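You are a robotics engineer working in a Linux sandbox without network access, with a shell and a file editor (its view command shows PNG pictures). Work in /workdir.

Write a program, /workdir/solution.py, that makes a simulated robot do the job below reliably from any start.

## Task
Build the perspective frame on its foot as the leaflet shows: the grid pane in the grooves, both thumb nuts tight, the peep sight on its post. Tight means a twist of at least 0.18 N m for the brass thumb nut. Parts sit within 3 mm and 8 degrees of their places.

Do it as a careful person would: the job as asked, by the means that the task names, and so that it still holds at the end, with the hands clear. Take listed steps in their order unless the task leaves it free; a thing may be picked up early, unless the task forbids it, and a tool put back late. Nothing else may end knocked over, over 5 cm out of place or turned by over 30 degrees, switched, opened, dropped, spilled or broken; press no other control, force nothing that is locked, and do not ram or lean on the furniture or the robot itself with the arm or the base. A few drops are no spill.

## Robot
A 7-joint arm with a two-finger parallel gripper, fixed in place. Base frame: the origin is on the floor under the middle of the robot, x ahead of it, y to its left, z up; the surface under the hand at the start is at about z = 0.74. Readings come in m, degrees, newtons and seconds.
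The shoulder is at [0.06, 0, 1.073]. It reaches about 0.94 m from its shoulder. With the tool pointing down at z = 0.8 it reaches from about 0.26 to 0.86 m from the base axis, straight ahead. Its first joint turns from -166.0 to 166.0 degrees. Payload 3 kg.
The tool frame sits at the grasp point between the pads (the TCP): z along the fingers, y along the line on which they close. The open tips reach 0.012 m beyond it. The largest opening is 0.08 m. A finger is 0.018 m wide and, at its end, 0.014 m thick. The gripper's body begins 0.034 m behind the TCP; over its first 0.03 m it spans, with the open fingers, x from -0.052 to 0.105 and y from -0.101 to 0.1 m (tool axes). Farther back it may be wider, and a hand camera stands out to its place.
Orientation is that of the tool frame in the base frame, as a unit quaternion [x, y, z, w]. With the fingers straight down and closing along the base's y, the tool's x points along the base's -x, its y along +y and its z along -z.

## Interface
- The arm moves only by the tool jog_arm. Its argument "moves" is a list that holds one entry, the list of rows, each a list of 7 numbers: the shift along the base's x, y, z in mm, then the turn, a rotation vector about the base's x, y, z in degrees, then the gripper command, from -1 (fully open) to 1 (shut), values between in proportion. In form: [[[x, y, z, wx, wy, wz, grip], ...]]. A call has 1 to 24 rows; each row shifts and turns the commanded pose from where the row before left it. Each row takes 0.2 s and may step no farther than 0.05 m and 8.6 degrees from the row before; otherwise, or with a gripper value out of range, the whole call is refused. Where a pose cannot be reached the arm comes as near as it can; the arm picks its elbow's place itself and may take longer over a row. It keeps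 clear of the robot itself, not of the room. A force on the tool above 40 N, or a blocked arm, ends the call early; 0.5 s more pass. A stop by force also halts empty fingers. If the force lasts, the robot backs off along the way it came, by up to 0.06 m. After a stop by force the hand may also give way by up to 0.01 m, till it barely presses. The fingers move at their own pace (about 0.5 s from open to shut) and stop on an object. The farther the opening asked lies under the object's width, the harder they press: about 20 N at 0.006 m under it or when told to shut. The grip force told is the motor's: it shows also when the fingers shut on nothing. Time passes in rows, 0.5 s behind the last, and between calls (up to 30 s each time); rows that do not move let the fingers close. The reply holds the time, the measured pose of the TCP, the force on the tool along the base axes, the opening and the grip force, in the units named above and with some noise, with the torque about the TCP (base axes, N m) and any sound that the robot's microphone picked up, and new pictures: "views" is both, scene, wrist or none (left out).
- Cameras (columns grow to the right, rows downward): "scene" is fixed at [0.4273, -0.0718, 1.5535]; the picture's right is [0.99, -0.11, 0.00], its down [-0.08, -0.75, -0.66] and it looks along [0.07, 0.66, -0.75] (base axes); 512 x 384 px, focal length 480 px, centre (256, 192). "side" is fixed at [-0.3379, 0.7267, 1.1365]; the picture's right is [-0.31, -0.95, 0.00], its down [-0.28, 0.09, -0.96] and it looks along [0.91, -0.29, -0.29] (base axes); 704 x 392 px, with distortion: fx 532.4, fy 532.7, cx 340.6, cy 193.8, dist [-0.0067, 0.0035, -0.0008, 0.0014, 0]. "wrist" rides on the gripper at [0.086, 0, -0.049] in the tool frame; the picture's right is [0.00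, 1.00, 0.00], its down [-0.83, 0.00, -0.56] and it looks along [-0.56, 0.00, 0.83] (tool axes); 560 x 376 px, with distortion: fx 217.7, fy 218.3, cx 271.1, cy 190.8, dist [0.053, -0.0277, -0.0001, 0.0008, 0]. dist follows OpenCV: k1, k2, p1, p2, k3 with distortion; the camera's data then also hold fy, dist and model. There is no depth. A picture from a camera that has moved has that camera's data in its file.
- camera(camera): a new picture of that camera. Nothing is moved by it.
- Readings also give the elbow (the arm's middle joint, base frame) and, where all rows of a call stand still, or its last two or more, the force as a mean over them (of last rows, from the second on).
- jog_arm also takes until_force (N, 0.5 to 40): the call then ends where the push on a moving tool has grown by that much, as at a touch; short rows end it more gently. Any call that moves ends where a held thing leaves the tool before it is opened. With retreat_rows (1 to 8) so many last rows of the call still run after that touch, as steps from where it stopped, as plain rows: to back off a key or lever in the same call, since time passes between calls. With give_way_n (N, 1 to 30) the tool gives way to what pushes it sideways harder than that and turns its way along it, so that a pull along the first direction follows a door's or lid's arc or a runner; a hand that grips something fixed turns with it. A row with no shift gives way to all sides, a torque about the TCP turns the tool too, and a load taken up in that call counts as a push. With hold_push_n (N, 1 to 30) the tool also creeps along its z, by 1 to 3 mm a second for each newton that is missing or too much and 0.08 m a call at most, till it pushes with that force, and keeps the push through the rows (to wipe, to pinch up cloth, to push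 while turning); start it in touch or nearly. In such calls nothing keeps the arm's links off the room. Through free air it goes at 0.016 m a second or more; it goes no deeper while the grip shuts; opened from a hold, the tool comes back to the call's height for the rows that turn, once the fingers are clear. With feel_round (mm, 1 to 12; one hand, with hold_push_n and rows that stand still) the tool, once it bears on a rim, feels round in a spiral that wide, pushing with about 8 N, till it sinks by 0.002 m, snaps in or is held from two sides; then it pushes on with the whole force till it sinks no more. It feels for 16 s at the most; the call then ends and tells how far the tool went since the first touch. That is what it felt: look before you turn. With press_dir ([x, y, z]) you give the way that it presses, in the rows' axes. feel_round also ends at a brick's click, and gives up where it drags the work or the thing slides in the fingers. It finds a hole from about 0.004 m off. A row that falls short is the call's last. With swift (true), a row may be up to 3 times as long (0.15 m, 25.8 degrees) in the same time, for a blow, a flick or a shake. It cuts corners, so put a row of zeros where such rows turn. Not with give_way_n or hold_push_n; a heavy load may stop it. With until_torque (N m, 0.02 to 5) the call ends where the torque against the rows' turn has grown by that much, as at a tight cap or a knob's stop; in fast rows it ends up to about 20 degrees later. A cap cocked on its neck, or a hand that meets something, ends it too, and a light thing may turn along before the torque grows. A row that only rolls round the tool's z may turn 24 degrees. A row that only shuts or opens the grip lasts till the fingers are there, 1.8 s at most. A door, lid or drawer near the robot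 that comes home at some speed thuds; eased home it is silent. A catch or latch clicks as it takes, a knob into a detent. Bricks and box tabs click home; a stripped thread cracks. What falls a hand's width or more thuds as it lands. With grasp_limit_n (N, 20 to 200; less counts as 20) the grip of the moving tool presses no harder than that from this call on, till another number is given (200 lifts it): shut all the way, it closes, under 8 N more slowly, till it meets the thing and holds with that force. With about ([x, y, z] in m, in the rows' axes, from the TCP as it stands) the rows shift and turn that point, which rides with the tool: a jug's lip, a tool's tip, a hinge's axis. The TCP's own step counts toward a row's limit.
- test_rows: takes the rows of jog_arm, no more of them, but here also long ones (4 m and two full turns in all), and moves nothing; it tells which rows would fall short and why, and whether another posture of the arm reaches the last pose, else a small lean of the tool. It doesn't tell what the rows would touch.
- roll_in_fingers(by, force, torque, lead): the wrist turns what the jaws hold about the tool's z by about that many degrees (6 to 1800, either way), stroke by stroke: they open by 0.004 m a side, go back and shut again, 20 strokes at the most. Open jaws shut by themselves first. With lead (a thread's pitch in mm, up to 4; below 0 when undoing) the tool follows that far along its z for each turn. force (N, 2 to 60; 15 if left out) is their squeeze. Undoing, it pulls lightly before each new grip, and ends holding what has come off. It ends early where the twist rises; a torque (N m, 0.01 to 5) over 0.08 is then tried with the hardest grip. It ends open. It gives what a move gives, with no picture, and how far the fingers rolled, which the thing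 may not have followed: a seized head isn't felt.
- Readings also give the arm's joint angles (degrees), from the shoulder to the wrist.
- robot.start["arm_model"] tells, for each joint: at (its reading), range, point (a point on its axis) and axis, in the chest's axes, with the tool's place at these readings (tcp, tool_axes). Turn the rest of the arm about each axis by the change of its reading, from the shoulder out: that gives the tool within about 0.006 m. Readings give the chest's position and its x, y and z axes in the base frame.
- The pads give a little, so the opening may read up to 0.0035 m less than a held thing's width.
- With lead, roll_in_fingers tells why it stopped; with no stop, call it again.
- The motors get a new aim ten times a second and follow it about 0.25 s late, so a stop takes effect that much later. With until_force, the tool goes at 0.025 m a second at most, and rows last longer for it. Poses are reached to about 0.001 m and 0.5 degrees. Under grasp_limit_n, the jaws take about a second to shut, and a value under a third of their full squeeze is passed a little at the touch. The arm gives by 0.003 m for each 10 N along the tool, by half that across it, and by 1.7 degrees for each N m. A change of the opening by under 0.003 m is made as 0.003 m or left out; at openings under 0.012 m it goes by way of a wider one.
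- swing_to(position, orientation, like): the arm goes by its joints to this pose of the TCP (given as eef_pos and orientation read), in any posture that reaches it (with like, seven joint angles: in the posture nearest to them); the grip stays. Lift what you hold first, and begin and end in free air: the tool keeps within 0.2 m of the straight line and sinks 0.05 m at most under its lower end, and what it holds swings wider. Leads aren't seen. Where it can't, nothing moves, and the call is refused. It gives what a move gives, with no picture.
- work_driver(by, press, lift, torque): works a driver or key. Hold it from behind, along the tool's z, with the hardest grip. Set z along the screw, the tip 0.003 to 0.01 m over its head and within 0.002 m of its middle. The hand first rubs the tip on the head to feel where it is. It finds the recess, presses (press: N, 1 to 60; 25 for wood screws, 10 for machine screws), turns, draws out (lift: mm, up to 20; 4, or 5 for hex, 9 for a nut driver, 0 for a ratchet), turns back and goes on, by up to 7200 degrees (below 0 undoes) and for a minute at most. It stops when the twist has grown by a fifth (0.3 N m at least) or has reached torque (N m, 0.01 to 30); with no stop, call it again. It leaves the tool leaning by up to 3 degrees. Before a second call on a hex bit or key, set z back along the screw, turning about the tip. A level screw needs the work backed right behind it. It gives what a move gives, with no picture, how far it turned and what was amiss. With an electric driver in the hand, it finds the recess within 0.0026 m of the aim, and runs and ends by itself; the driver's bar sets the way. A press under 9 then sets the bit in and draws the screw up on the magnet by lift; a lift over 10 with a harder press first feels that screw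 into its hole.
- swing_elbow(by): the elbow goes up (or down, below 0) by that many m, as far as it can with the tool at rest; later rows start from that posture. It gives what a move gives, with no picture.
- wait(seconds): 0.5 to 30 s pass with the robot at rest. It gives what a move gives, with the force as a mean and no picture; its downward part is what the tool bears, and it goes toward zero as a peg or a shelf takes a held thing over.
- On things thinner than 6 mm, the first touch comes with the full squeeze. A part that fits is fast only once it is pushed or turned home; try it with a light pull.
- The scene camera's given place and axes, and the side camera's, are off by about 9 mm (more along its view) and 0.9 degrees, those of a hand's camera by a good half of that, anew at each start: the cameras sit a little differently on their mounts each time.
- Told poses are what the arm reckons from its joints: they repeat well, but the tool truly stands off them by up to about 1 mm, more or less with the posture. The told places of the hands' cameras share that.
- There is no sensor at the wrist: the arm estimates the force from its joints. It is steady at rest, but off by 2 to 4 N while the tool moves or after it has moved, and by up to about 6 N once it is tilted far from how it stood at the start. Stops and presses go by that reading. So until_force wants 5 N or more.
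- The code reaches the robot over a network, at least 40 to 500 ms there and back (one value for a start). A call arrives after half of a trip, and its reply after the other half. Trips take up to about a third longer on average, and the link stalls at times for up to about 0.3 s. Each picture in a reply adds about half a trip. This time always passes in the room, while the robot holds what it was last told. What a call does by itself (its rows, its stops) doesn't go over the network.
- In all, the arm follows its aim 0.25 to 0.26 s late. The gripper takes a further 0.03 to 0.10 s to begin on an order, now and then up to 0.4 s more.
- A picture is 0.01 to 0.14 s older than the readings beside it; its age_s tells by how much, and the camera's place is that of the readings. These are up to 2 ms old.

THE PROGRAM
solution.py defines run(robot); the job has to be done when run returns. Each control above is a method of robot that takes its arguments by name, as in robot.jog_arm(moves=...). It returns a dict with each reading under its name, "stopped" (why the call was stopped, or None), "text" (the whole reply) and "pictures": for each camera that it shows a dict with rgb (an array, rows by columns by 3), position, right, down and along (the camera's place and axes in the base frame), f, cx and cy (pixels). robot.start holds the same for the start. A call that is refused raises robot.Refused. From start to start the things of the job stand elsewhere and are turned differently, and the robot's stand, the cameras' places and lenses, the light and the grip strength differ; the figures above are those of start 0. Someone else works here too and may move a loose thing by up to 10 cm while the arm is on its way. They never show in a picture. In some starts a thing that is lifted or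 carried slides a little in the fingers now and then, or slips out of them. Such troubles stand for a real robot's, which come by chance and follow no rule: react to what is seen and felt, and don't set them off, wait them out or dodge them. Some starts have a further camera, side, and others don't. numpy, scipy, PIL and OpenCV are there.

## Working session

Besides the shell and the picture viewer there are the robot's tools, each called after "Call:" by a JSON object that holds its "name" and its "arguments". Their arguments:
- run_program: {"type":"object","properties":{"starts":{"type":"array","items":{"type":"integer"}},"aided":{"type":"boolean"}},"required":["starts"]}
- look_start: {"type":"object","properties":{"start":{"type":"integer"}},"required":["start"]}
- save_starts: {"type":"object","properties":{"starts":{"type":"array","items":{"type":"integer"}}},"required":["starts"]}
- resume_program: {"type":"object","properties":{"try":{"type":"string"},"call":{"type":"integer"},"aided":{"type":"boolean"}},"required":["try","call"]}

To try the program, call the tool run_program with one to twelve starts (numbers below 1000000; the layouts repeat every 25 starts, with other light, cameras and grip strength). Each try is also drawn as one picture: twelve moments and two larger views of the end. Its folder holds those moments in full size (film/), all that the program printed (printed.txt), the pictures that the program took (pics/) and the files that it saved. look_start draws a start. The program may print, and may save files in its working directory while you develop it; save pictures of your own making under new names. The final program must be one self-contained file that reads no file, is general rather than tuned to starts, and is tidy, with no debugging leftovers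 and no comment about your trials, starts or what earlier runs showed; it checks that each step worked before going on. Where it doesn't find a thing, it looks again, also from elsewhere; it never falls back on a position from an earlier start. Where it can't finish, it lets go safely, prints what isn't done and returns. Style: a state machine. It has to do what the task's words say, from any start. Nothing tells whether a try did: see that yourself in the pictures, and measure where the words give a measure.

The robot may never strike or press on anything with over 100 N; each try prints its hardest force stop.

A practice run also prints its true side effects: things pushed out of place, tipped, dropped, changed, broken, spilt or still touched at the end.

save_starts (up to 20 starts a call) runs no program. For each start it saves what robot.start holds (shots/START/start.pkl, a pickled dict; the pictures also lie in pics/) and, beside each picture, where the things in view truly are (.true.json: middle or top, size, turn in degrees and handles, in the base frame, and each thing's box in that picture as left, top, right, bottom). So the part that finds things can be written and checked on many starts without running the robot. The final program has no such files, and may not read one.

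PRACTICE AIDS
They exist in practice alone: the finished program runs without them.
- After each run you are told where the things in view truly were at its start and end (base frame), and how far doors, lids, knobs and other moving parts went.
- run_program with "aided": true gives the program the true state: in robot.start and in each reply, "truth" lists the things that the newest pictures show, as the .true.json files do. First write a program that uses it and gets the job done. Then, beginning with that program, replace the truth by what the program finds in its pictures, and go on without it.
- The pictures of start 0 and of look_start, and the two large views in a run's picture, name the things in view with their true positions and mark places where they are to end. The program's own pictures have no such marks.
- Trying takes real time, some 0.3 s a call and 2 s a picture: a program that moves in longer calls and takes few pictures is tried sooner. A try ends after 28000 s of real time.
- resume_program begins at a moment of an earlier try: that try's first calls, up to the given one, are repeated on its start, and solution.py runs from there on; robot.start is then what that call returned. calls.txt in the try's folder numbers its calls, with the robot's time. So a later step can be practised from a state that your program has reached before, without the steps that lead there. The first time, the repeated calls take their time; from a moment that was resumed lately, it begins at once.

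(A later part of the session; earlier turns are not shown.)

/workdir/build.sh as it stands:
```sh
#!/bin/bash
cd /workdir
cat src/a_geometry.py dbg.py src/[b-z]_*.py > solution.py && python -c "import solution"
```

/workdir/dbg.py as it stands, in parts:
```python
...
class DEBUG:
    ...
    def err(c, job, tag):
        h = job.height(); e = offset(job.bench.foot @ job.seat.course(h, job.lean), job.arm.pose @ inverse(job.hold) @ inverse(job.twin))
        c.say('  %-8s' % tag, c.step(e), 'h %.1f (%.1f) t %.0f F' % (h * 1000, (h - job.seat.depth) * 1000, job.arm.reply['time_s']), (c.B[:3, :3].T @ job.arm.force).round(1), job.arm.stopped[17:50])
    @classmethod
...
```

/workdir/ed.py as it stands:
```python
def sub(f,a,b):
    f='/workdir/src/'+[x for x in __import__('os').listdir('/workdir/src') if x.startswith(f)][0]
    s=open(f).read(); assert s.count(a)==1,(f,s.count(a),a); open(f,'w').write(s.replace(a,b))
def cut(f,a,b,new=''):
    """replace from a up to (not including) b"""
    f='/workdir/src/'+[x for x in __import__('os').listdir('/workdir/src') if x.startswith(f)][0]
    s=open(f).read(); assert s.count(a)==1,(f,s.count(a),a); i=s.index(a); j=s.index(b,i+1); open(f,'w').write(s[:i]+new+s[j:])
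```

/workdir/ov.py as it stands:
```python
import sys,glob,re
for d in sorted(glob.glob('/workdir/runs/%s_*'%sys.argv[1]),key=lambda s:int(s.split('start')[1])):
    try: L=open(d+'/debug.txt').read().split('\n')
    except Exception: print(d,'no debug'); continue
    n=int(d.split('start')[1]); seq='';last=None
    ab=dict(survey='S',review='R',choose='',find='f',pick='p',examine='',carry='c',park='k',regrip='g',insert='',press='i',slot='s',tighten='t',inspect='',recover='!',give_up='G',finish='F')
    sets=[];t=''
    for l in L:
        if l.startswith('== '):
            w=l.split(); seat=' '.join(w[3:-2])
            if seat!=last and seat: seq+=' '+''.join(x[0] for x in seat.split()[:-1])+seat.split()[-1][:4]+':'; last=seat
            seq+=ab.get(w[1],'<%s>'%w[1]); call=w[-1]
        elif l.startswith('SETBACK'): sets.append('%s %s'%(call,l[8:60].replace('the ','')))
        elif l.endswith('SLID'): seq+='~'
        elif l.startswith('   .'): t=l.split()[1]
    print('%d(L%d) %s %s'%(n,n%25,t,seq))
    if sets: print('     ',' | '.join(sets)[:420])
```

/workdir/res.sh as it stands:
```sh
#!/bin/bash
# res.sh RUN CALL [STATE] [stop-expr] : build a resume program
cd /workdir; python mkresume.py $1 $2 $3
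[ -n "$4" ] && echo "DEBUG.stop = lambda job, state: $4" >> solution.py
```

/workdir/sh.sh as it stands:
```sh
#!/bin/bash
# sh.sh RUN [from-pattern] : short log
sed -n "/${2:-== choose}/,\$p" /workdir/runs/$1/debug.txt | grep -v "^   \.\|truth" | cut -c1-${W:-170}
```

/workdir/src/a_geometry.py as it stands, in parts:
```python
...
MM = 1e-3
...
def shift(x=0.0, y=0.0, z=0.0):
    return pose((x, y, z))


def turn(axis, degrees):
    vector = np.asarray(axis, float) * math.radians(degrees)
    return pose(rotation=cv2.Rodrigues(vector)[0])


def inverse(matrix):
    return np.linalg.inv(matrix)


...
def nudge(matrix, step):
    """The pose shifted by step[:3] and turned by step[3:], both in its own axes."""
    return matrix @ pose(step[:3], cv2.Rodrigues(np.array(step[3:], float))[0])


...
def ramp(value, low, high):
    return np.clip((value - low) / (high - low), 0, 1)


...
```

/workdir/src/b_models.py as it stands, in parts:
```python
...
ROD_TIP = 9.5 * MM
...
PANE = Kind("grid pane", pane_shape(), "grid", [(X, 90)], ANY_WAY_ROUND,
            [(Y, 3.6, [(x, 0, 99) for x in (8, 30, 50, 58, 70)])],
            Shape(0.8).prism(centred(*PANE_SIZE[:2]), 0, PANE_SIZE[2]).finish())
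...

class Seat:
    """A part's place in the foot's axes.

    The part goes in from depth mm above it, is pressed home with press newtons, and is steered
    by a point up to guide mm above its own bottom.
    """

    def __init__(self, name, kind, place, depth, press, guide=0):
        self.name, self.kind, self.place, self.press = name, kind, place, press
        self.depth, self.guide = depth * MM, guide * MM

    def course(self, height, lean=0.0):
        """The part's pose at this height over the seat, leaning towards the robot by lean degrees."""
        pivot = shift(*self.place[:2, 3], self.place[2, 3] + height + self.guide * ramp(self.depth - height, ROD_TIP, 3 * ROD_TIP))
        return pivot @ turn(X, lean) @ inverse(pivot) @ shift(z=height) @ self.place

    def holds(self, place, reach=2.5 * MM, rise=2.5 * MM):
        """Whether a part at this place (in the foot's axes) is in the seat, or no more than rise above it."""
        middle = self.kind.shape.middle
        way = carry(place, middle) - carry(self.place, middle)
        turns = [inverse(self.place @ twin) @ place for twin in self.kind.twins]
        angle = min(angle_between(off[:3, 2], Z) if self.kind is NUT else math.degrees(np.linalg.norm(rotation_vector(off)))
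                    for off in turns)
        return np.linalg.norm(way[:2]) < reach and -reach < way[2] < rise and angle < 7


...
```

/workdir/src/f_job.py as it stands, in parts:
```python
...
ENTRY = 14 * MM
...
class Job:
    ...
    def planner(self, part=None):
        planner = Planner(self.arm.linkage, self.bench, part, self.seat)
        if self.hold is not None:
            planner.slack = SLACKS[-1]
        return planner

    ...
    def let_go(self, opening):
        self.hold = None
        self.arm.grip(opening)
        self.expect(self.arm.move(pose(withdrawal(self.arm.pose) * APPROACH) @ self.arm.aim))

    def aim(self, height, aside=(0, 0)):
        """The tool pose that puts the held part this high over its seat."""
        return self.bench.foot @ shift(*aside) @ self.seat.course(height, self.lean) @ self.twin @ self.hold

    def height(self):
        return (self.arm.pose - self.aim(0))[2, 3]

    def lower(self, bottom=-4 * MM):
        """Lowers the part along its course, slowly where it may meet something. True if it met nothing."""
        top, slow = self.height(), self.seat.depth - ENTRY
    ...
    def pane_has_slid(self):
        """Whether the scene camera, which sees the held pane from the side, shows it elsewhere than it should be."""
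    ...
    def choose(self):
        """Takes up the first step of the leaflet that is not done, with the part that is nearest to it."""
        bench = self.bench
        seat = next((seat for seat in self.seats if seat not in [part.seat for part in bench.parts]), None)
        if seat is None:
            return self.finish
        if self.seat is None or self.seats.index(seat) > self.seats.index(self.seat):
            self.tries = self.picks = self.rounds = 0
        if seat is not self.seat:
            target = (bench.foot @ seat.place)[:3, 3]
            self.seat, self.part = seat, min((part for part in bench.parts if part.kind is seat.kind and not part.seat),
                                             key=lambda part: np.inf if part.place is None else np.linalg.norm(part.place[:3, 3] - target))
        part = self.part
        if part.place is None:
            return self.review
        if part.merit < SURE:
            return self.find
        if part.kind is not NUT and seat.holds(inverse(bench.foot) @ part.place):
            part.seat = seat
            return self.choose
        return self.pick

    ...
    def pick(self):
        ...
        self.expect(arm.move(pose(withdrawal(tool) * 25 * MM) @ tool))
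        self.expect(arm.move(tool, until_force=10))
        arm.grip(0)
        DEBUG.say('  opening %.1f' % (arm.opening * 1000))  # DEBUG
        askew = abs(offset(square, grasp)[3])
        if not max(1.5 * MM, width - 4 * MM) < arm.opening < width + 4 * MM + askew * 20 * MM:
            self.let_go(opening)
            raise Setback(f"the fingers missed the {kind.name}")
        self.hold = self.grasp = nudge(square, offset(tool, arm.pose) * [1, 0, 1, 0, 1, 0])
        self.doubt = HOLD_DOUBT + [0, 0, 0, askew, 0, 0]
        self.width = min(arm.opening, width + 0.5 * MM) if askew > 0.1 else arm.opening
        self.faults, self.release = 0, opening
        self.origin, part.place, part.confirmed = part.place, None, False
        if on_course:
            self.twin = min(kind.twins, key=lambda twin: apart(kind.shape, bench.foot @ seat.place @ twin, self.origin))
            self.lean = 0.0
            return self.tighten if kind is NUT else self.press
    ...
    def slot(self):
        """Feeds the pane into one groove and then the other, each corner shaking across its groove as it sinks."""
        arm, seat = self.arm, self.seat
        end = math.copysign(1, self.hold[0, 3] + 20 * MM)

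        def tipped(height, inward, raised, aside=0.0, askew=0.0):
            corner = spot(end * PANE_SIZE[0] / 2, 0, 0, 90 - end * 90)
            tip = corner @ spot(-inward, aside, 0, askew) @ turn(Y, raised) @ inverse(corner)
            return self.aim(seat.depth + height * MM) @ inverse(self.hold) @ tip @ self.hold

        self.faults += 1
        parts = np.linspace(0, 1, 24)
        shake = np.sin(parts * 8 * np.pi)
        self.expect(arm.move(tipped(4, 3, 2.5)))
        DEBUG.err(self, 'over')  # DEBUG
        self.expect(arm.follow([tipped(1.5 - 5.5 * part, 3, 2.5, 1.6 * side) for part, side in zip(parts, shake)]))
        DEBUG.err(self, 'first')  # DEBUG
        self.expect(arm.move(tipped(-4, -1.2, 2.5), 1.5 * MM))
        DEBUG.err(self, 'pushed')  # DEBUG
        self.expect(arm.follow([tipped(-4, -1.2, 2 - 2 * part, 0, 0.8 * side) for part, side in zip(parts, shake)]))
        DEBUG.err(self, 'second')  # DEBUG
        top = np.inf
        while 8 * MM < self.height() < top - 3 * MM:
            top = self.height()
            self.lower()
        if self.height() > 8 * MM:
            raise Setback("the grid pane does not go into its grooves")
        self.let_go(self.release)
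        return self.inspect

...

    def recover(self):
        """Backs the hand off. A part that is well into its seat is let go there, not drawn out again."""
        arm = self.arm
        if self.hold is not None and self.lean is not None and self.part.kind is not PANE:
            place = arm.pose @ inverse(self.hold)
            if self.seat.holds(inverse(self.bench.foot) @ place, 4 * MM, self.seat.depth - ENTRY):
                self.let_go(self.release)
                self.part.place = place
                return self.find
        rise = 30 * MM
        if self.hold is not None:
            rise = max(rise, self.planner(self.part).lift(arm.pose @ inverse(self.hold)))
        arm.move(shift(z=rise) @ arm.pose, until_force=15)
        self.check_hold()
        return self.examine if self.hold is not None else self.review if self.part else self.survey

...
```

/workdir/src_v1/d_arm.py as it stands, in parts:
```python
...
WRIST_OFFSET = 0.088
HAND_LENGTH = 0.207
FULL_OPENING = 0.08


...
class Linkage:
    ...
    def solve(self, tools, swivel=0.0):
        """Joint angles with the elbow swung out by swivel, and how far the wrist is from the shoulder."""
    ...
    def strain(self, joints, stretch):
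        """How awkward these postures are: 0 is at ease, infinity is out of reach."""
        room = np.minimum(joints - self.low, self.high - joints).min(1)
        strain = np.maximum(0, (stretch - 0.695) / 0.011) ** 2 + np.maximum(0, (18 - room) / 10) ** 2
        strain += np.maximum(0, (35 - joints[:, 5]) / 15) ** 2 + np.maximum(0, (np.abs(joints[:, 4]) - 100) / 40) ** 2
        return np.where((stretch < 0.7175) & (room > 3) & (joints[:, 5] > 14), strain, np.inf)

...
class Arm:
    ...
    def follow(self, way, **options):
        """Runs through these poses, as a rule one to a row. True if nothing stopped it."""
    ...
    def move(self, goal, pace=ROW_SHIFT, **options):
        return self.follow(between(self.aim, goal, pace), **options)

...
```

```bash
cd /workdir && for r in 028_start204 028_start214 029_start204; do echo $r; sed -n '/== carry the sill/,/== choose/p' runs/$r/debug.txt | grep -v "^   \.\|truth" | cut -c1-150 | head -24; done
```

```text
028_start204
== carry the sill call 26
  seating 7.5 0.036 (68.4,57.3,62.3) z[ 0.26  0.13 -0.96] x-2
  hold 0.80 [-0.12 0.22 -0.13 | 0.15 -0.17 -0.12] slid 0.81 [-0.21 0.17 -0.06 | -0.06 -0.38 -0.24] 
  foot 0.94 137 [-0.13 -0.30 0.33 | -0.04 0.02 0.05]
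== insert the sill call 29
  over     [-0.15 0.10 0.25 | 0.27 0.15 -0.15] h 146.6 (4.6) t 84 F [-0.3  2.3  0.9] 
== press the sill call 30
  lowered  [0.05 0.32 0.22 | -0.23 0.18 -0.22] h 131.5 (-10.5) t 87 F [-0.5  2.1  0.6] : the force on the tool changed b
  hold 0.79 [-0.07 0.22 -0.05 | 0.20 -0.30 -0.12] slid 0.81 [-0.12 0.21 -0.04 | 0.12 -0.70 -0.22] 
  wiggled  [-0.23 0.42 0.41 | 0.17 0.34 -0.17] h 130.6 (-11.4) t 93 F [1.  2.  4.4] 
  lowered  [-0.28 0.27 0.37 | 0.07 0.29 -0.18] h 129.6 (-12.4) t 95 F [0.4 4.6 0.6]  the force on the tool changed by
  hold 0.77 [-0.08 0.20 -0.06 | 0.19 -0.56 -0.10] slid 0.79 [0.01 0.20 -0.09 | 0.08 -1.17 -0.20] 
  wiggled  [0.06 -0.01 -0.15 | -0.13 -0.17 -0.22] h 130.1 (-11.9) t 102 F [-0.1  0.8  3.2] 
  lowered  [-0.08 -0.02 -0.15 | -0.13 -0.17 -0.22] h 129.8 (-12.2) t 104 F [-0.4  2.3  1.5]  the force on the tool changed by
  hold 0.80 [-0.07 0.22 0.06 | 0.15 -0.78 -0.09] slid 0.82 [-0.02 0.21 0.06 | 0.04 -1.49 -0.19] 
  felt     [-0.33 -0.03 1.09 | -0.62 0.97 0.35] h 125.6 (-16.4) t 111 F [1.2 0.2 1. ]  it sank and bears again, or is h
  lowered  [-0.02 0.22 -0.09 | 0.08 -0.04 0.16] h 125.5 (-16.5) t 112 F [0.3 1.4 1.9]  the force on the tool changed by
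SETBACK the sill does not go in
== recover the sill call 42
== examine the sill call 43
  hold 0.52 [-0.05 0.05 -0.45 | -0.27 0.18 0.06] slid 0.56 [-0.04 -0.11 -0.89 | -1.06 1.47 -0.16] 
== carry the sill call 44
  seating 7.5 0.036 (68.3,57.0,62.2) z[ 0.25  0.13 -0.96] x-2
  other 0.71 [-2.28 0.04 1.03 | -1.32 7.37 -0.69]
028_start214
== carry the sill call 44
== park the sill call 44
  parking True (-30.3,-25.7,60.3) z[ 0.13  0.1  -0.99] x0 (0.0,-25.0,45.7) z[0. 0. 1.] x180
== find the sill call 51
  guess sill ('0.59 0.59', '(0.3,-24.9,45.7) z[-0.  0.  1.] x-180')
== choose the sill call 62
== carry the sill call 70
  seating 4.5 0.036 (28.7,58.4,54.6) z[-0.    0.08 -1.  ] x180
  hold 0.62 [-0.03 0.34 -0.11 | 0.01 -0.08 -0.13] slid 0.63 [-0.30 0.34 -0.06 | 0.02 -0.06 -0.13] 
  foot 0.93 80 [0.26 0.16 -0.04 | 0.00 -0.02 -0.07]
== insert the sill call 74
  over     [0.58 0.11 -0.07 | -0.05 -0.12 0.33] h 147.3 (5.3) t 194 F [ 0.  -1.  -0.7] 
== press the sill call 75
  lowered  [0.38 0.53 -0.03 | 0.01 0.02 0.21] h 132.4 (-9.6) t 196 F [-0.6  0.4 -0.2] : the force on the tool changed b
  hold 0.64 [-0.02 0.34 -0.15 | 0.01 -0.07 -0.05] slid 0.64 [-0.10 0.34 -0.14 | -0.01 -0.06 -0.05] 
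  wiggled  [0.14 0.29 -0.11 | -0.16 -0.16 0.15] h 129.1 (-12.9) t 202 F [-1.2  0.6 -1.2] 
  lowered  [-0.07 0.38 -0.02 | -0.24 0.05 0.14] h 120.5 (-21.5) t 205 F [-0.5  2.3 -0.1]  the force on the tool changed by
  hold 0.60 [0.04 0.35 -0.11 | -0.00 -0.06 0.04] slid 0.60 [0.88 0.37 -0.22 | 0.17 -0.18 0.03] 
  wiggled  [-0.18 0.42 -0.04 | -0.08 0.00 0.05] h 120.0 (-22.0) t 211 F [-0.2  2.2  3.9] 
  lowered  [0.24 0.28 -0.03 | -0.08 0.00 0.05] h 118.4 (-23.6) t 212 F [-0.4  2.3 -0.3]  the force on the tool changed by
  hold 0.56 [0.00 0.37 -0.18 | 0.13 0.24 0.12] slid 0.57 [0.14 0.40 -0.24 | 0.45 0.27 0.13] 
  wiggled  [0.36 -0.01 -0.03 | -0.19 -0.06 -0.13] h 118.8 (-23.2) t 218 F [-0.1  1.4  2.5] 
  lowered  [0.28 -0.17 -0.23 | -0.27 -0.46 -0.00] h 116.2 (-25.8) t 219 F [ 0.3  2.6 -4.3]  the force on the tool changed by
  hold 0.39 [0.01 0.23 0.27 | -0.09 1.14 0.09] slid 0.58 [-0.28 0.38 -0.16 | 0.45 2.21 0.35] SLID
029_start204
== carry the sill call 27
  seating 3.0 0.036 (28.7,59.0,52.4) z[ 0.    0.08 -1.  ] x-180
  other 0.72 [1.34 -0.01 1.04 | -1.19 -5.07 -0.28]
  hold 0.18 [0.02 -0.08 -0.03 | -0.24 -0.07 0.02] slid 0.72 [1.34 -0.01 1.04 | -1.19 -5.07 -0.28] SLID
  foot 0.95 79 [0.13 -0.19 -0.04 | -0.00 -0.00 -0.03]
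== carry the sill call 31
== park the sill call 31
  parking True (-30.1,-61.8,53.3) z[ 0.09 -0.   -1.  ] x0 (0.0,-62.0,45.4) z[-0. -0.  1.] x-0
== find the sill call 37
  guess sill ('0.78 0.78', '(-0.4,-62.1,45.8) z[-0.   -0.01  1.  ] x-0')
== choose the sill call 44
== carry the sill call 52
  seating 3.0 0.036 (28.8,58.7,54.0) z[ 0.    0.06 -1.  ] x-180
  hold 0.73 [0.01 0.21 -0.15 | 0.03 -0.09 0.04] slid 0.74 [0.20 0.21 -0.18 | 0.07 -0.11 0.04] 
  foot 0.95 77 [0.21 0.16 0.01 | 0.01 -0.01 -0.01]
== insert the sill call 55
  over     [0.19 -0.04 0.04 | 0.04 0.05 -0.03] h 147.1 (5.1) t 143 F [ 0.7 -1.1  0.3] 
== press the sill call 56
  lowered  [0.05 0.09 0.03 | 0.04 0.05 -0.03] h 134.2 (-7.8) t 145 F [-0.4  0.4  0.6] 
  wiggled  [0.12 0.26 0.02 | 0.04 0.05 -0.03] h 130.0 (-12.0) t 150 F [-2.3  0.1  2.1] 
  wiggled  [-0.17 0.22 0.02 | 0.04 0.05 -0.03] h 127.6 (-14.4) t 155 F [-0.6  1.4  1. ] 
  lowered  [-0.35 -0.18 0.04 | 0.04 0.05 -0.03] h 1.2 (-140.8) t 163 F [-2.1  1.4  1.2]  the force on the tool changed by
== inspect the sill call 63
  foot 0.83 122 [0.10 -0.34 0.26 | -0.01 -0.00 -0.14]
```

```bash
cd /workdir && for r in 028_start204 028_start214 029_start204 029_start214; do echo $r; grep -h "^   \." runs/$r/debug.txt | sed 's/.*q \[ *//' | awk '{print $4}' | sort -n | head -12 | tr '\n' ' '; echo; grep -h "short\|REFUSED" runs/$r/debug.txt | cut -c1-260 | head -4; done; grep -n "lean\|== " src_bak_0940/f_job.py | head -0; cat mkresume.py
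```

```text
028_start204
40 42 42 42 42 42 44 44 46 46 47 47 
  REFUSED it found no way there; nothing moved
  REFUSED it found no way there; nothing moved
028_start214
42 42 44 44 44 44 44 44 44 45 45 45 
  REFUSED it found no way there; nothing moved
  REFUSED it found no way there; nothing moved
029_start204
36 36 37 38 38 38 38 40 40 40 43 43 
  REFUSED it found no way there; nothing moved
  REFUSED it found no way there; nothing moved
029_start214
43 43 44 45 45 45 45 45 45 45 45 46 
  REFUSED it found no way there; nothing moved
  REFUSED it found no way there; nothing moved
import pickle,sys,base64,glob,os
S=pickle.load(open(glob.glob('/workdir/runs/%s/snaps.pkl'%sys.argv[1])[0],'rb'))
if len(sys.argv)==2: print(list(S)); sys.exit()
k=[k for k in S if k[0]==int(sys.argv[2]) and (len(sys.argv)<4 or k[1]==sys.argv[3])][0]; print(k)
os.system('/workdir/build.sh')
open('/workdir/solution.py','a').write('\nDEBUG.snap = %r\n'%base64.b64encode(pickle.dumps(S[k])))
```

```bash
cd /workdir && cp -r src src_bak_1100 && cat > e1.py <<'EOF'
from ed import *
cut('b','class Seat:','    def holds(self, place, reach', '''class Seat:
    """A part's place in the foot's axes.

    The part goes in from depth mm above it and is pressed home with press newtons. It is steered by
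    its bottom at first, and by a point guide mm higher once it is well in.
    """

    def __init__(self, name, kind, place, depth, press, guide=0):
        self.name, self.kind, self.place, self.press = name, kind, place, press
        self.depth, self.guide = depth * MM, guide * MM

    def course(self, height, lean=0.0):
        """The part's pose at this height over the seat, leaning towards the robot by lean degrees."""
        entering = (5 * MM, 12 * MM) if self.kind is PANE else (ROD_TIP, 3 * ROD_TIP)
        pivot = shift(*self.place[:2, 3], self.place[2, 3] + height + self.guide * ramp(self.depth - height, *entering))
        return pivot @ turn(X, lean) @ inverse(pivot) @ shift(z=height) @ self.place

''')
sub('d','HAND_LENGTH = 0.207\n','HAND_LENGTH = 0.207\nFULL_STRETCH = 0.7175\n')
sub('d','(stretch < 0.7175)','(stretch < FULL_STRETCH)')
cut('f','    def aim(self, height, aside','    def height(self)','''    def aim(self, height, aside=(0, 0)):
        """The tool pose that puts the held part this high over its seat, leaning no more than the arm's reach calls for."""
        def leaning(lean):
            return self.bench.foot @ shift(*aside) @ self.seat.course(height, lean) @ self.twin @ self.hold

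        spare = FULL_STRETCH - 0.8 * MM - self.arm.linkage.solve(leaning(self.lean)[None])[1][0] if self.lean else 0
        return leaning(max(0, self.lean - math.degrees(max(0, spare) / HAND_LENGTH)))

''')
sub('f','''        top = np.inf
        while 8 * MM < self.height() < top - 3 * MM:
            top = self.height()
            self.lower()
        if self.height() > 8 * MM:
            raise''','''        arm.follow([self.aim(seat.depth - sunk * MM) for sunk in range(5, 16)], until_force=7 + 1.5 * self.lean)
        DEBUG.err(self, 'entered')  # DEBUG
        top = np.inf
        while 8 * MM < self.height() < min(top - 3 * MM, seat.depth - 8 * MM):
            top = self.height()
            self.lower()
        if self.height() > 8 * MM:
            raise''')
cut('f','    def recover(self):','        rise = 30 * MM','''    def recover(self):
        """Backs the hand off. A part that is well into its seat is let go there, not drawn out again."""
        arm = self.arm
        if self.hold is not None and self.lean is not None:
            height, pane = self.height(), self.part.kind is PANE
            if height < self.seat.depth and np.linalg.norm((arm.pose - self.aim(height))[:3, 3]) < 5 * MM:
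                if height < self.seat.depth - (8 * MM if pane else ENTRY) and not (pane and self.pane_has_slid()):
                    self.part.place = self.bench.foot @ self.seat.course(height) @ self.twin
                    self.let_go(self.release)
                    return self.find
                arm.move(self.aim(min(height + 3 * MM, self.seat.depth)), until_force=15)
''')
sub('f','''            self.seat, self.part = seat, min(''','''            self.lean = None
            self.seat, self.part = seat, min(''')
EOF
python e1.py && sed -i "s/e = offset(job.bench.foot @ job.seat.course(h, job.lean), job.arm.pose @ inverse(job.hold) @ inverse(job.twin))/e = offset(job.aim(h) @ inverse(job.twin @ job.hold), job.arm.pose @ inverse(job.hold) @ inverse(job.twin))/; s/'h %.1f (%.1f) t %.0f F' % (h \* 1000, (h - job.seat.depth) \* 1000, job.arm.reply\['time_s'\])/'h %.1f (%.1f) lean %.1f t %.0f F' % (h * 1000, (h - job.seat.depth) * 1000, angle_between((job.aim(h) @ inverse(job.twin @ job.hold))[:3, 2], Z), job.arm.reply['time_s'])/" dbg.py && grep -n "def err" -A3 dbg.py && ./build.sh && grep -n "self.lean" src/f_job.py
```

```text
43:    def err(c, job, tag):
44-        h = job.height(); e = offset(job.aim(h) @ inverse(job.twin @ job.hold), job.arm.pose @ inverse(job.hold) @ inverse(job.twin))
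45-        c.say('  %-8s' % tag, c.step(e), 'h %.1f (%.1f) lean %.1f t %.0f F' % (h * 1000, (h - job.seat.depth) * 1000, angle_between((job.aim(h) @ inverse(job.twin @ job.hold))[:3, 2], Z), job.arm.reply['time_s']), (c.B[:3, :3].T @ job.arm.force).round(1), job.arm.stopped[17:50])
46-    @classmethod
71:        self.twin = self.lean = self.release = None
152:        spare = FULL_STRETCH - 0.8 * MM - self.arm.linkage.solve(leaning(self.lean)[None])[1][0] if self.lean else 0
153:        return leaning(max(0, self.lean - math.degrees(max(0, spare) / HAND_LENGTH)))
331:            self.lean = None
388:            self.lean = 0.0
420:        self.twin, self.lean, self.release = seating
421:        DEBUG.say('  seating', self.lean, self.release, DEBUG.where(self.aim(0)))  # DEBUG
517:        arm.follow([self.aim(seat.depth - sunk * MM) for sunk in range(5, 16)], until_force=7 + 1.5 * self.lean)
562:        if self.hold is not None and self.lean is not None:
```

```bash
cd /workdir && cat > e1.py <<'EOF'
from ed import *
sub('f','''self.hold = self.grasp = nudge(square, offset''','''self.hold = self.grasp = nudge(grasp if on_course else square, offset''')
EOF
python e1.py && ./build.sh
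```

```text
(no output)
```

Call:
{"name": "run_program", "arguments": {"starts": [204,214], "aided": true}}

```text
start 204: the program ran to its end; ended at 376 s after 177 calls; force stops 0; side effects: none; picture: runs/030_start204/film.png
truly, at the start (base frame, m): lipped sill middle [0.407, 0.66, 0.761], turned -129.0 degrees; head rail middle [0.379, 0.716, 0.758], turned 45.0 degrees; grooved stile middle [0.32, 0.734, 0.807], turned -45.0 degrees; grooved stile middle [0.391, 0.804, 0.807], turned -45.0 degrees; grid pane middle [0.803, 0.449, 0.81], turned -45.0 degrees; sight post middle [0.711, 0.414, 0.791], turned -45.0 degrees; peep sight middle [0.779, 0.296, 0.774], turned -92.0 degrees; brass thumb nut middle [0.73, 0.268, 0.759], turned -43.0 degrees; brass thumb nut middle [0.5, 0.409, 0.759], turned -152.0 degrees
truly, at the end (base frame, m): lipped sill middle [0.612, 0.598, 0.785], turned -45.0 degrees; head rail middle [0.379, 0.716, 0.758], turned 45.0 degrees; grooved stile middle [0.55, 0.659, 0.843], turned -43.0 degrees; grooved stile middle [0.674, 0.536, 0.843], turned 133.0 degrees; grid pane middle [0.567, 0.553, 0.787], turned 135.0 degrees; sight post middle [0.711, 0.414, 0.791], turned -45.0 degrees; peep sight middle [0.779, 0.296, 0.774], turned -91.0 degrees; brass thumb nut middle [0.73, 0.268, 0.759], turned -43.0 degrees; brass thumb nut middle [0.5, 0.409, 0.759], turned -152.0 degrees; frame foot middle [0.569, 0.555, 0.835], turned -45.0 degrees; frame parts board middle [0.569, 0.555, 0.757], turned -45.0 degrees; perspective frame leaflet middle [0.756, 0.742, 0.873], turned -45.0 degrees
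Stopped because there is no free way for the hand. Not done: the grid pane, the head rail, the right thumb nut, the left thumb nut, the post, the peep sight.

start 214: the program ran to its end; ended at 289 s after 133 calls; force stops 0; side effects: none; picture: runs/030_start214/film.png
truly, at the start (base frame, m): lipped sill middle [0.414, 0.711, 0.761], turned 45.0 degrees; head rail middle [0.254, 0.657, 0.758], turned 57.0 degrees; grooved stile middle [0.285, 0.769, 0.807], turned -45.0 degrees; grooved stile middle [0.355, 0.84, 0.807], turned -45.0 degrees; grid pane middle [0.767, 0.484, 0.81], turned -45.0 degrees; sight post middle [0.675, 0.449, 0.791], turned -45.0 degrees; peep sight middle [0.747, 0.383, 0.774], turned 56.0 degrees; brass thumb nut middle [0.692, 0.276, 0.759], turned -157.0 degrees; brass thumb nut middle [0.612, 0.346, 0.759], turned 80.0 degrees
truly, at the end (base frame, m): lipped sill middle [0.576, 0.633, 0.785], turned 135.0 degrees; head rail middle [0.254, 0.657, 0.758], turned 57.0 degrees; grooved stile middle [0.514, 0.694, 0.843], turned -45.0 degrees; grooved stile middle [0.638, 0.571, 0.843], turned 135.0 degrees; grid pane middle [0.518, 0.57, 0.83], turned -75.0 degrees; sight post middle [0.675, 0.449, 0.791], turned -45.0 degrees; peep sight middle [0.747, 0.383, 0.774], turned 56.0 degrees; brass thumb nut middle [0.692, 0.276, 0.759], turned -157.0 degrees; brass thumb nut middle [0.612, 0.346, 0.759], turned 80.0 degrees; frame foot middle [0.534, 0.59, 0.835], turned -45.0 degrees; frame parts board middle [0.534, 0.59, 0.757], turned -45.0 degrees; perspective frame leaflet middle [0.735, 0.773, 0.873], turned -45.0 degrees
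Stopped because there is no free way for the hand. Not done: the grid pane, the head rail, the right thumb nut, the left thumb nut, the post, the peep sight.
```

```bash
cd /workdir && python ov.py 030; for s in 204 214; do W=150 ./sh.sh 030_start$s "== carry the sill" | grep -v "hold\|foot\|refit\|opening\|picking" | head -12;  W=170 ./sh.sh 030_start$s "== pick the grid" | head -50; done
```

```text
204(L4) t376 S sill:p~c~ckfpci rstil:pckfpci lstil:pci gpane:pfpc!c!c!c!c!c!c!c!c!cGF
      158 there is no free way for hand | 159 there is no free way for hand | 160 there is no free way for hand | 161 there is no free way for hand | 162 there is no free way for hand | 163 there is no free way for hand | 164 there is no free way for hand | 165 there is no free way for hand | 166 there is no free way for hand | 167 there is no free way for hand
214(L14) t289 S sill:pci rstil:pckfpci lstil:pci gpane:pc!c!c!c!c!c!c!c!c!cGF
      116 there is no free way for hand | 117 there is no free way for hand | 118 there is no free way for hand | 119 there is no free way for hand | 120 there is no free way for hand | 121 there is no free way for hand | 122 there is no free way for hand | 123 there is no free way for hand | 124 there is no free way for hand | 125 there is no free way for hand
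== carry the sill call 27
  seating 1.5 0.036 (28.9,59.1,53.0) z[-0.    0.06 -1.  ] x-180
  other 0.71 [0.72 -0.05 0.51 | -1.49 -3.97 -0.17]
== carry the sill call 31
== park the sill call 31
  parking True (29.5,-25.3,53.5) z[-0.07  0.01 -1.  ] x-180 (0.0,-25.0,45.4) z[-0. -0.  1.] x180
== find the sill call 37
  guess sill ('0.78 0.78', '(0.4,-25.5,45.8) z[-0.   -0.01  1.  ] x-180')
== choose the sill call 46
== pick the sill call 46
== examine the sill call 54
== carry the sill call 55
== pick the grid pane call 137
  picking 44.5 (182.1,90.3,115.6) z[ 0.    0.36 -0.93] x-0 grasp [-58.   0.  99.] 0.0036000000000000003 0.022 
  refit 0.68 0.25 [-0.13 0.09 0.08 | 0.11 0.11 0.04] [0.06 -0.15 -0.01 | -0.00 0.00 -0.43]
== find the grid pane call 142
  guess grid pane ('1.07 0.72', '(240.1,90.0,70.8) z[-0.  0.  1.] x0')
== choose the grid pane call 151
== pick the grid pane call 151
  picking 44.5 (182.0,90.1,115.1) z[ 0.    0.36 -0.93] x0 grasp [-58.   0.  99.] 0.0036000000000000003 0.022 
  refit 0.60 0.41 [-0.22 0.18 -0.02 | 0.18 0.17 0.11] [0.17 -0.14 -0.10 | 0.00 -0.00 0.36]
  opening 9.2
== examine the grid pane call 158
== carry the grid pane call 158
  seating 6.0 0.014 (58.7,59.8,147.9) z[-0.    0.04 -1.  ] x-180
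SETBACK there is no free way for the hand
== recover the grid pane call 158
== examine the grid pane call 159
== carry the grid pane call 159
  seating 6.0 0.014 (58.7,59.8,147.9) z[-0.    0.04 -1.  ] x-180
SETBACK there is no free way for the hand
== recover the grid pane call 159
== examine the grid pane call 160
== carry the grid pane call 160
  seating 6.0 0.014 (58.7,59.8,147.9) z[-0.    0.04 -1.  ] x-180
SETBACK there is no free way for the hand
== recover the grid pane call 160
== examine the grid pane call 161
== carry the grid pane call 161
  seating 6.0 0.014 (58.7,59.8,147.9) z[-0.    0.04 -1.  ] x-180
SETBACK there is no free way for the hand
== recover the grid pane call 161
== examine the grid pane call 162
== carry the grid pane call 162
  seating 6.0 0.014 (58.7,59.8,147.9) z[-0.    0.04 -1.  ] x-180
SETBACK there is no free way for the hand
== recover the grid pane call 162
== examine the grid pane call 163
== carry the grid pane call 163
  seating 6.0 0.014 (58.7,59.8,147.9) z[-0.    0.04 -1.  ] x-180
SETBACK there is no free way for the hand
== recover the grid pane call 163
== examine the grid pane call 164
== carry the grid pane call 164
  seating 6.0 0.014 (58.7,59.8,147.9) z[-0.    0.04 -1.  ] x-180
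SETBACK there is no free way for the hand
== recover the grid pane call 164
== examine the grid pane call 165
== carry the grid pane call 165
  seating 6.0 0.014 (58.7,59.8,147.9) z[-0.    0.04 -1.  ] x-180
SETBACK there is no free way for the hand
== recover the grid pane call 165
== carry the sill call 27
  seating 4.5 0.036 (28.4,58.7,54.3) z[ 0.    0.06 -1.  ] x-180
== insert the sill call 31
  over     [0.41 -0.03 -0.03 | 0.27 -0.08 -0.15] h 147.4 (5.4) lean 3.1 t 88 F [-0.2  1.2 -0.9] 
== press the sill call 32
  lowered  [0.28 0.35 0.02 | -0.24 0.08 -0.15] h 134.4 (-7.6) lean 2.8 t 90 F [ 0.3  1.5 -2. ] 
  wiggled  [0.02 0.68 -0.03 | 0.23 0.00 -0.05] h 130.9 (-11.1) lean 2.8 t 95 F [-0.1 -0.3 -1.8] 
  wiggled  [-0.08 0.14 0.04 | 0.21 0.11 -0.05] h 129.0 (-13.0) lean 2.7 t 100 F [ 0.1  0.7 -1.6] 
  lowered  [0.27 0.08 0.08 | -0.18 0.18 -0.05] h 0.7 (-141.3) lean 3.6 t 109 F [-0.5 -0.2 -1. ]  the force on the tool changed by
== inspect the sill call 40
  inspect 0.57 217 [-0.78 -0.12 -0.29 | -0.63 -0.14 -0.08]
== choose the sill call 41
== pick the grid pane call 107
  picking 40.3 (181.8,90.3,116.0) z[ 0.13  0.29 -0.95] x-0 grasp [-58.  -0.  99.] 0.0036000000000000003 0.022 
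  refit 0.63 0.45 [-0.17 -0.14 0.34 | 0.19 0.09 0.12] [-0.30 -0.22 -0.01 | -0.00 0.00 0.23]
  opening 8.2
== examine the grid pane call 116
== carry the grid pane call 116
  seating 6.0 0.014 (57.7,59.8,149.0) z[-0.13  0.04 -0.99] x-180
SETBACK there is no free way for the hand
== recover the grid pane call 116
== examine the grid pane call 117
== carry the grid pane call 117
  seating 6.0 0.014 (57.7,59.8,149.0) z[-0.13  0.04 -0.99] x-180
SETBACK there is no free way for the hand
== recover the grid pane call 117
== examine the grid pane call 118
== carry the grid pane call 118
  seating 6.0 0.014 (57.7,59.8,149.0) z[-0.13  0.04 -0.99] x-180
SETBACK there is no free way for the hand
== recover the grid pane call 118
== examine the grid pane call 119
== carry the grid pane call 119
  seating 6.0 0.014 (57.7,59.8,149.0) z[-0.13  0.04 -0.99] x-180
SETBACK there is no free way for the hand
== recover the grid pane call 119
== examine the grid pane call 120
== carry the grid pane call 120
  seating 6.0 0.014 (57.7,59.8,149.0) z[-0.13  0.04 -0.99] x-180
SETBACK there is no free way for the hand
== recover the grid pane call 120
== examine the grid pane call 121
== carry the grid pane call 121
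  seating 6.0 0.014 (57.7,59.8,149.0) z[-0.13  0.04 -0.99] x-180
SETBACK there is no free way for the hand
== recover the grid pane call 121
== examine the grid pane call 122
== carry the grid pane call 122
  seating 6.0 0.014 (57.7,59.8,149.0) z[-0.13  0.04 -0.99] x-180
SETBACK there is no free way for the hand
== recover the grid pane call 122
== examine the grid pane call 123
== carry the grid pane call 123
  seating 6.0 0.014 (57.7,59.8,149.0) z[-0.13  0.04 -0.99] x-180
SETBACK there is no free way for the hand
== recover the grid pane call 123
== examine the grid pane call 124
== carry the grid pane call 124
  seating 6.0 0.014 (57.7,59.8,149.0) z[-0.13  0.04 -0.99] x-180
SETBACK there is no free way for the hand
== recover the grid pane call 124
== examine the grid pane call 125
```

View /workdir/runs/030_start214/film.png

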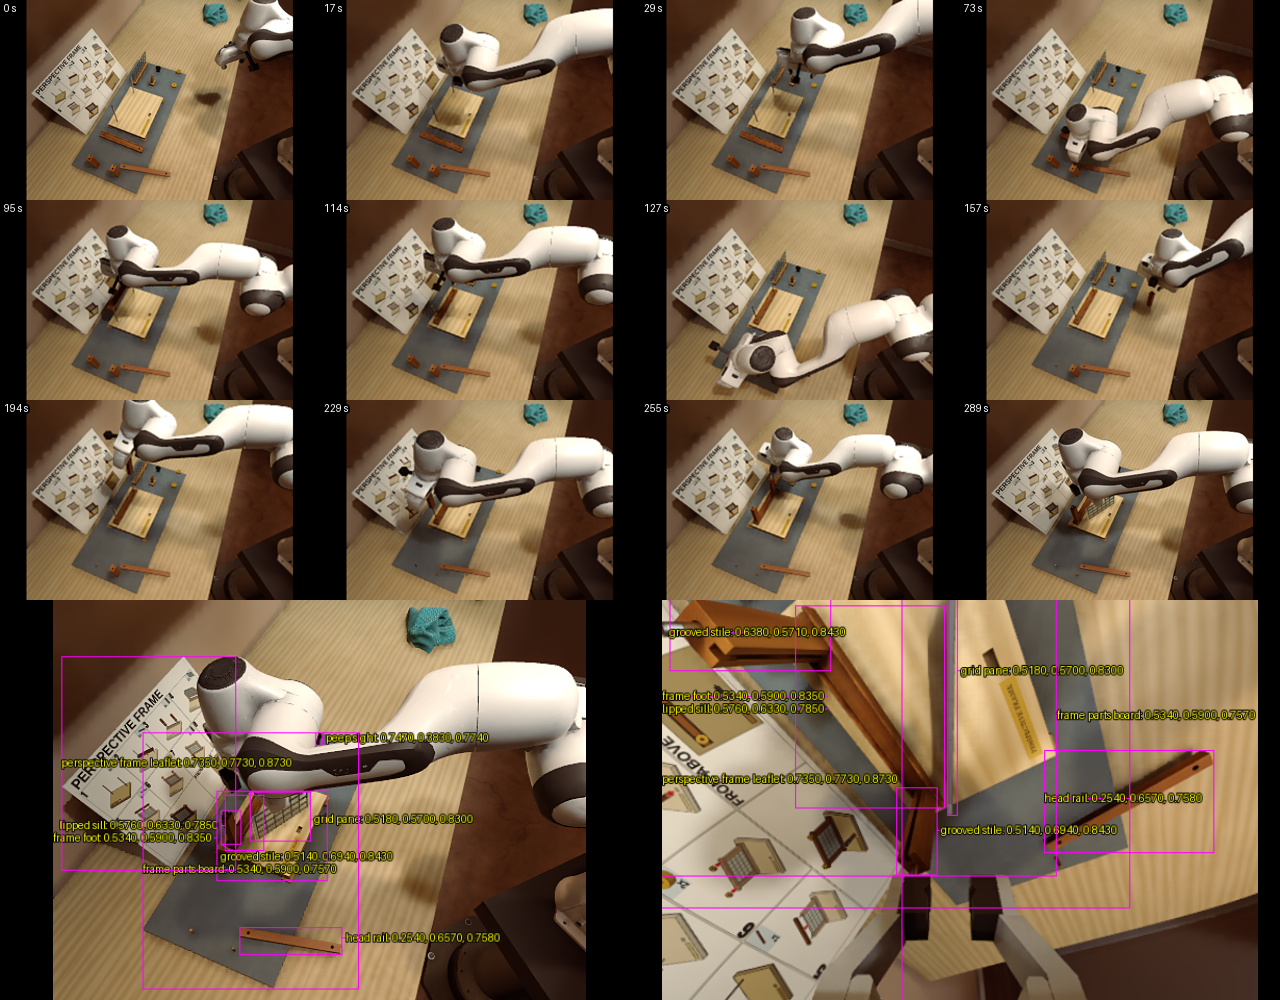

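```bash
cd /workdir && cat > e1.py <<'EOF'
from ed import *
cut('f','        spare = FULL_STRETCH','    def height(self)','''        stretches = self.arm.linkage.solve(np.array([leaning(self.lean), leaning(0)]))[1]
        return leaning(np.interp(FULL_STRETCH - 0.8 * MM, stretches, [self.lean, 0]))

''')
sub('f','''        if self.hold is not None:
            rise = max(''','''        if self.hold is not None:
            self.faults += 1
            rise = max(''')
EOF
python e1.py && ./res.sh 030_start214 116 carry
```

```text
(116, 'carry')
```

Call:
{"name": "resume_program", "arguments": {"try": "030_start214", "call": 116, "aided": true}}

```text
start 214: the program did not end by itself; ended at 24780 s after 7762 calls; force stops 0; side effects: none; picture: runs/031_start214/film.png
truly, at the start (base frame, m): lipped sill middle [0.414, 0.711, 0.761], turned 45.0 degrees; head rail middle [0.254, 0.657, 0.758], turned 57.0 degrees; grooved stile middle [0.285, 0.769, 0.807], turned -45.0 degrees; grooved stile middle [0.355, 0.84, 0.807], turned -45.0 degrees; grid pane middle [0.767, 0.484, 0.81], turned -45.0 degrees; sight post middle [0.675, 0.449, 0.791], turned -45.0 degrees; peep sight middle [0.747, 0.383, 0.774], turned 56.0 degrees; brass thumb nut middle [0.692, 0.276, 0.759], turned -157.0 degrees; brass thumb nut middle [0.612, 0.346, 0.759], turned 80.0 degrees
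truly, at the end (base frame, m): lipped sill middle [0.577, 0.634, 0.785], turned 135.0 degrees; head rail middle [0.577, 0.634, 0.904], turned 135.0 degrees; grooved stile middle [0.515, 0.696, 0.843], turned -47.0 degrees; grooved stile middle [0.639, 0.572, 0.843], turned 136.0 degrees; grid pane middle [0.576, 0.633, 0.842], turned 135.0 degrees; sight post middle [0.486, 0.543, 0.797], turned -45.0 degrees; peep sight middle [0.747, 0.382, 0.774], turned 56.0 degrees; brass thumb nut middle [0.513, 0.697, 0.917], turned 160.0 degrees; brass thumb nut middle [0.64, 0.57, 0.917], turned 59.0 degrees; frame foot middle [0.534, 0.591, 0.835], turned -45.0 degrees; frame parts board middle [0.534, 0.59, 0.757], turned -45.0 degrees; perspective frame leaflet middle [0.735, 0.773, 0.873], turned -45.0 degrees
```

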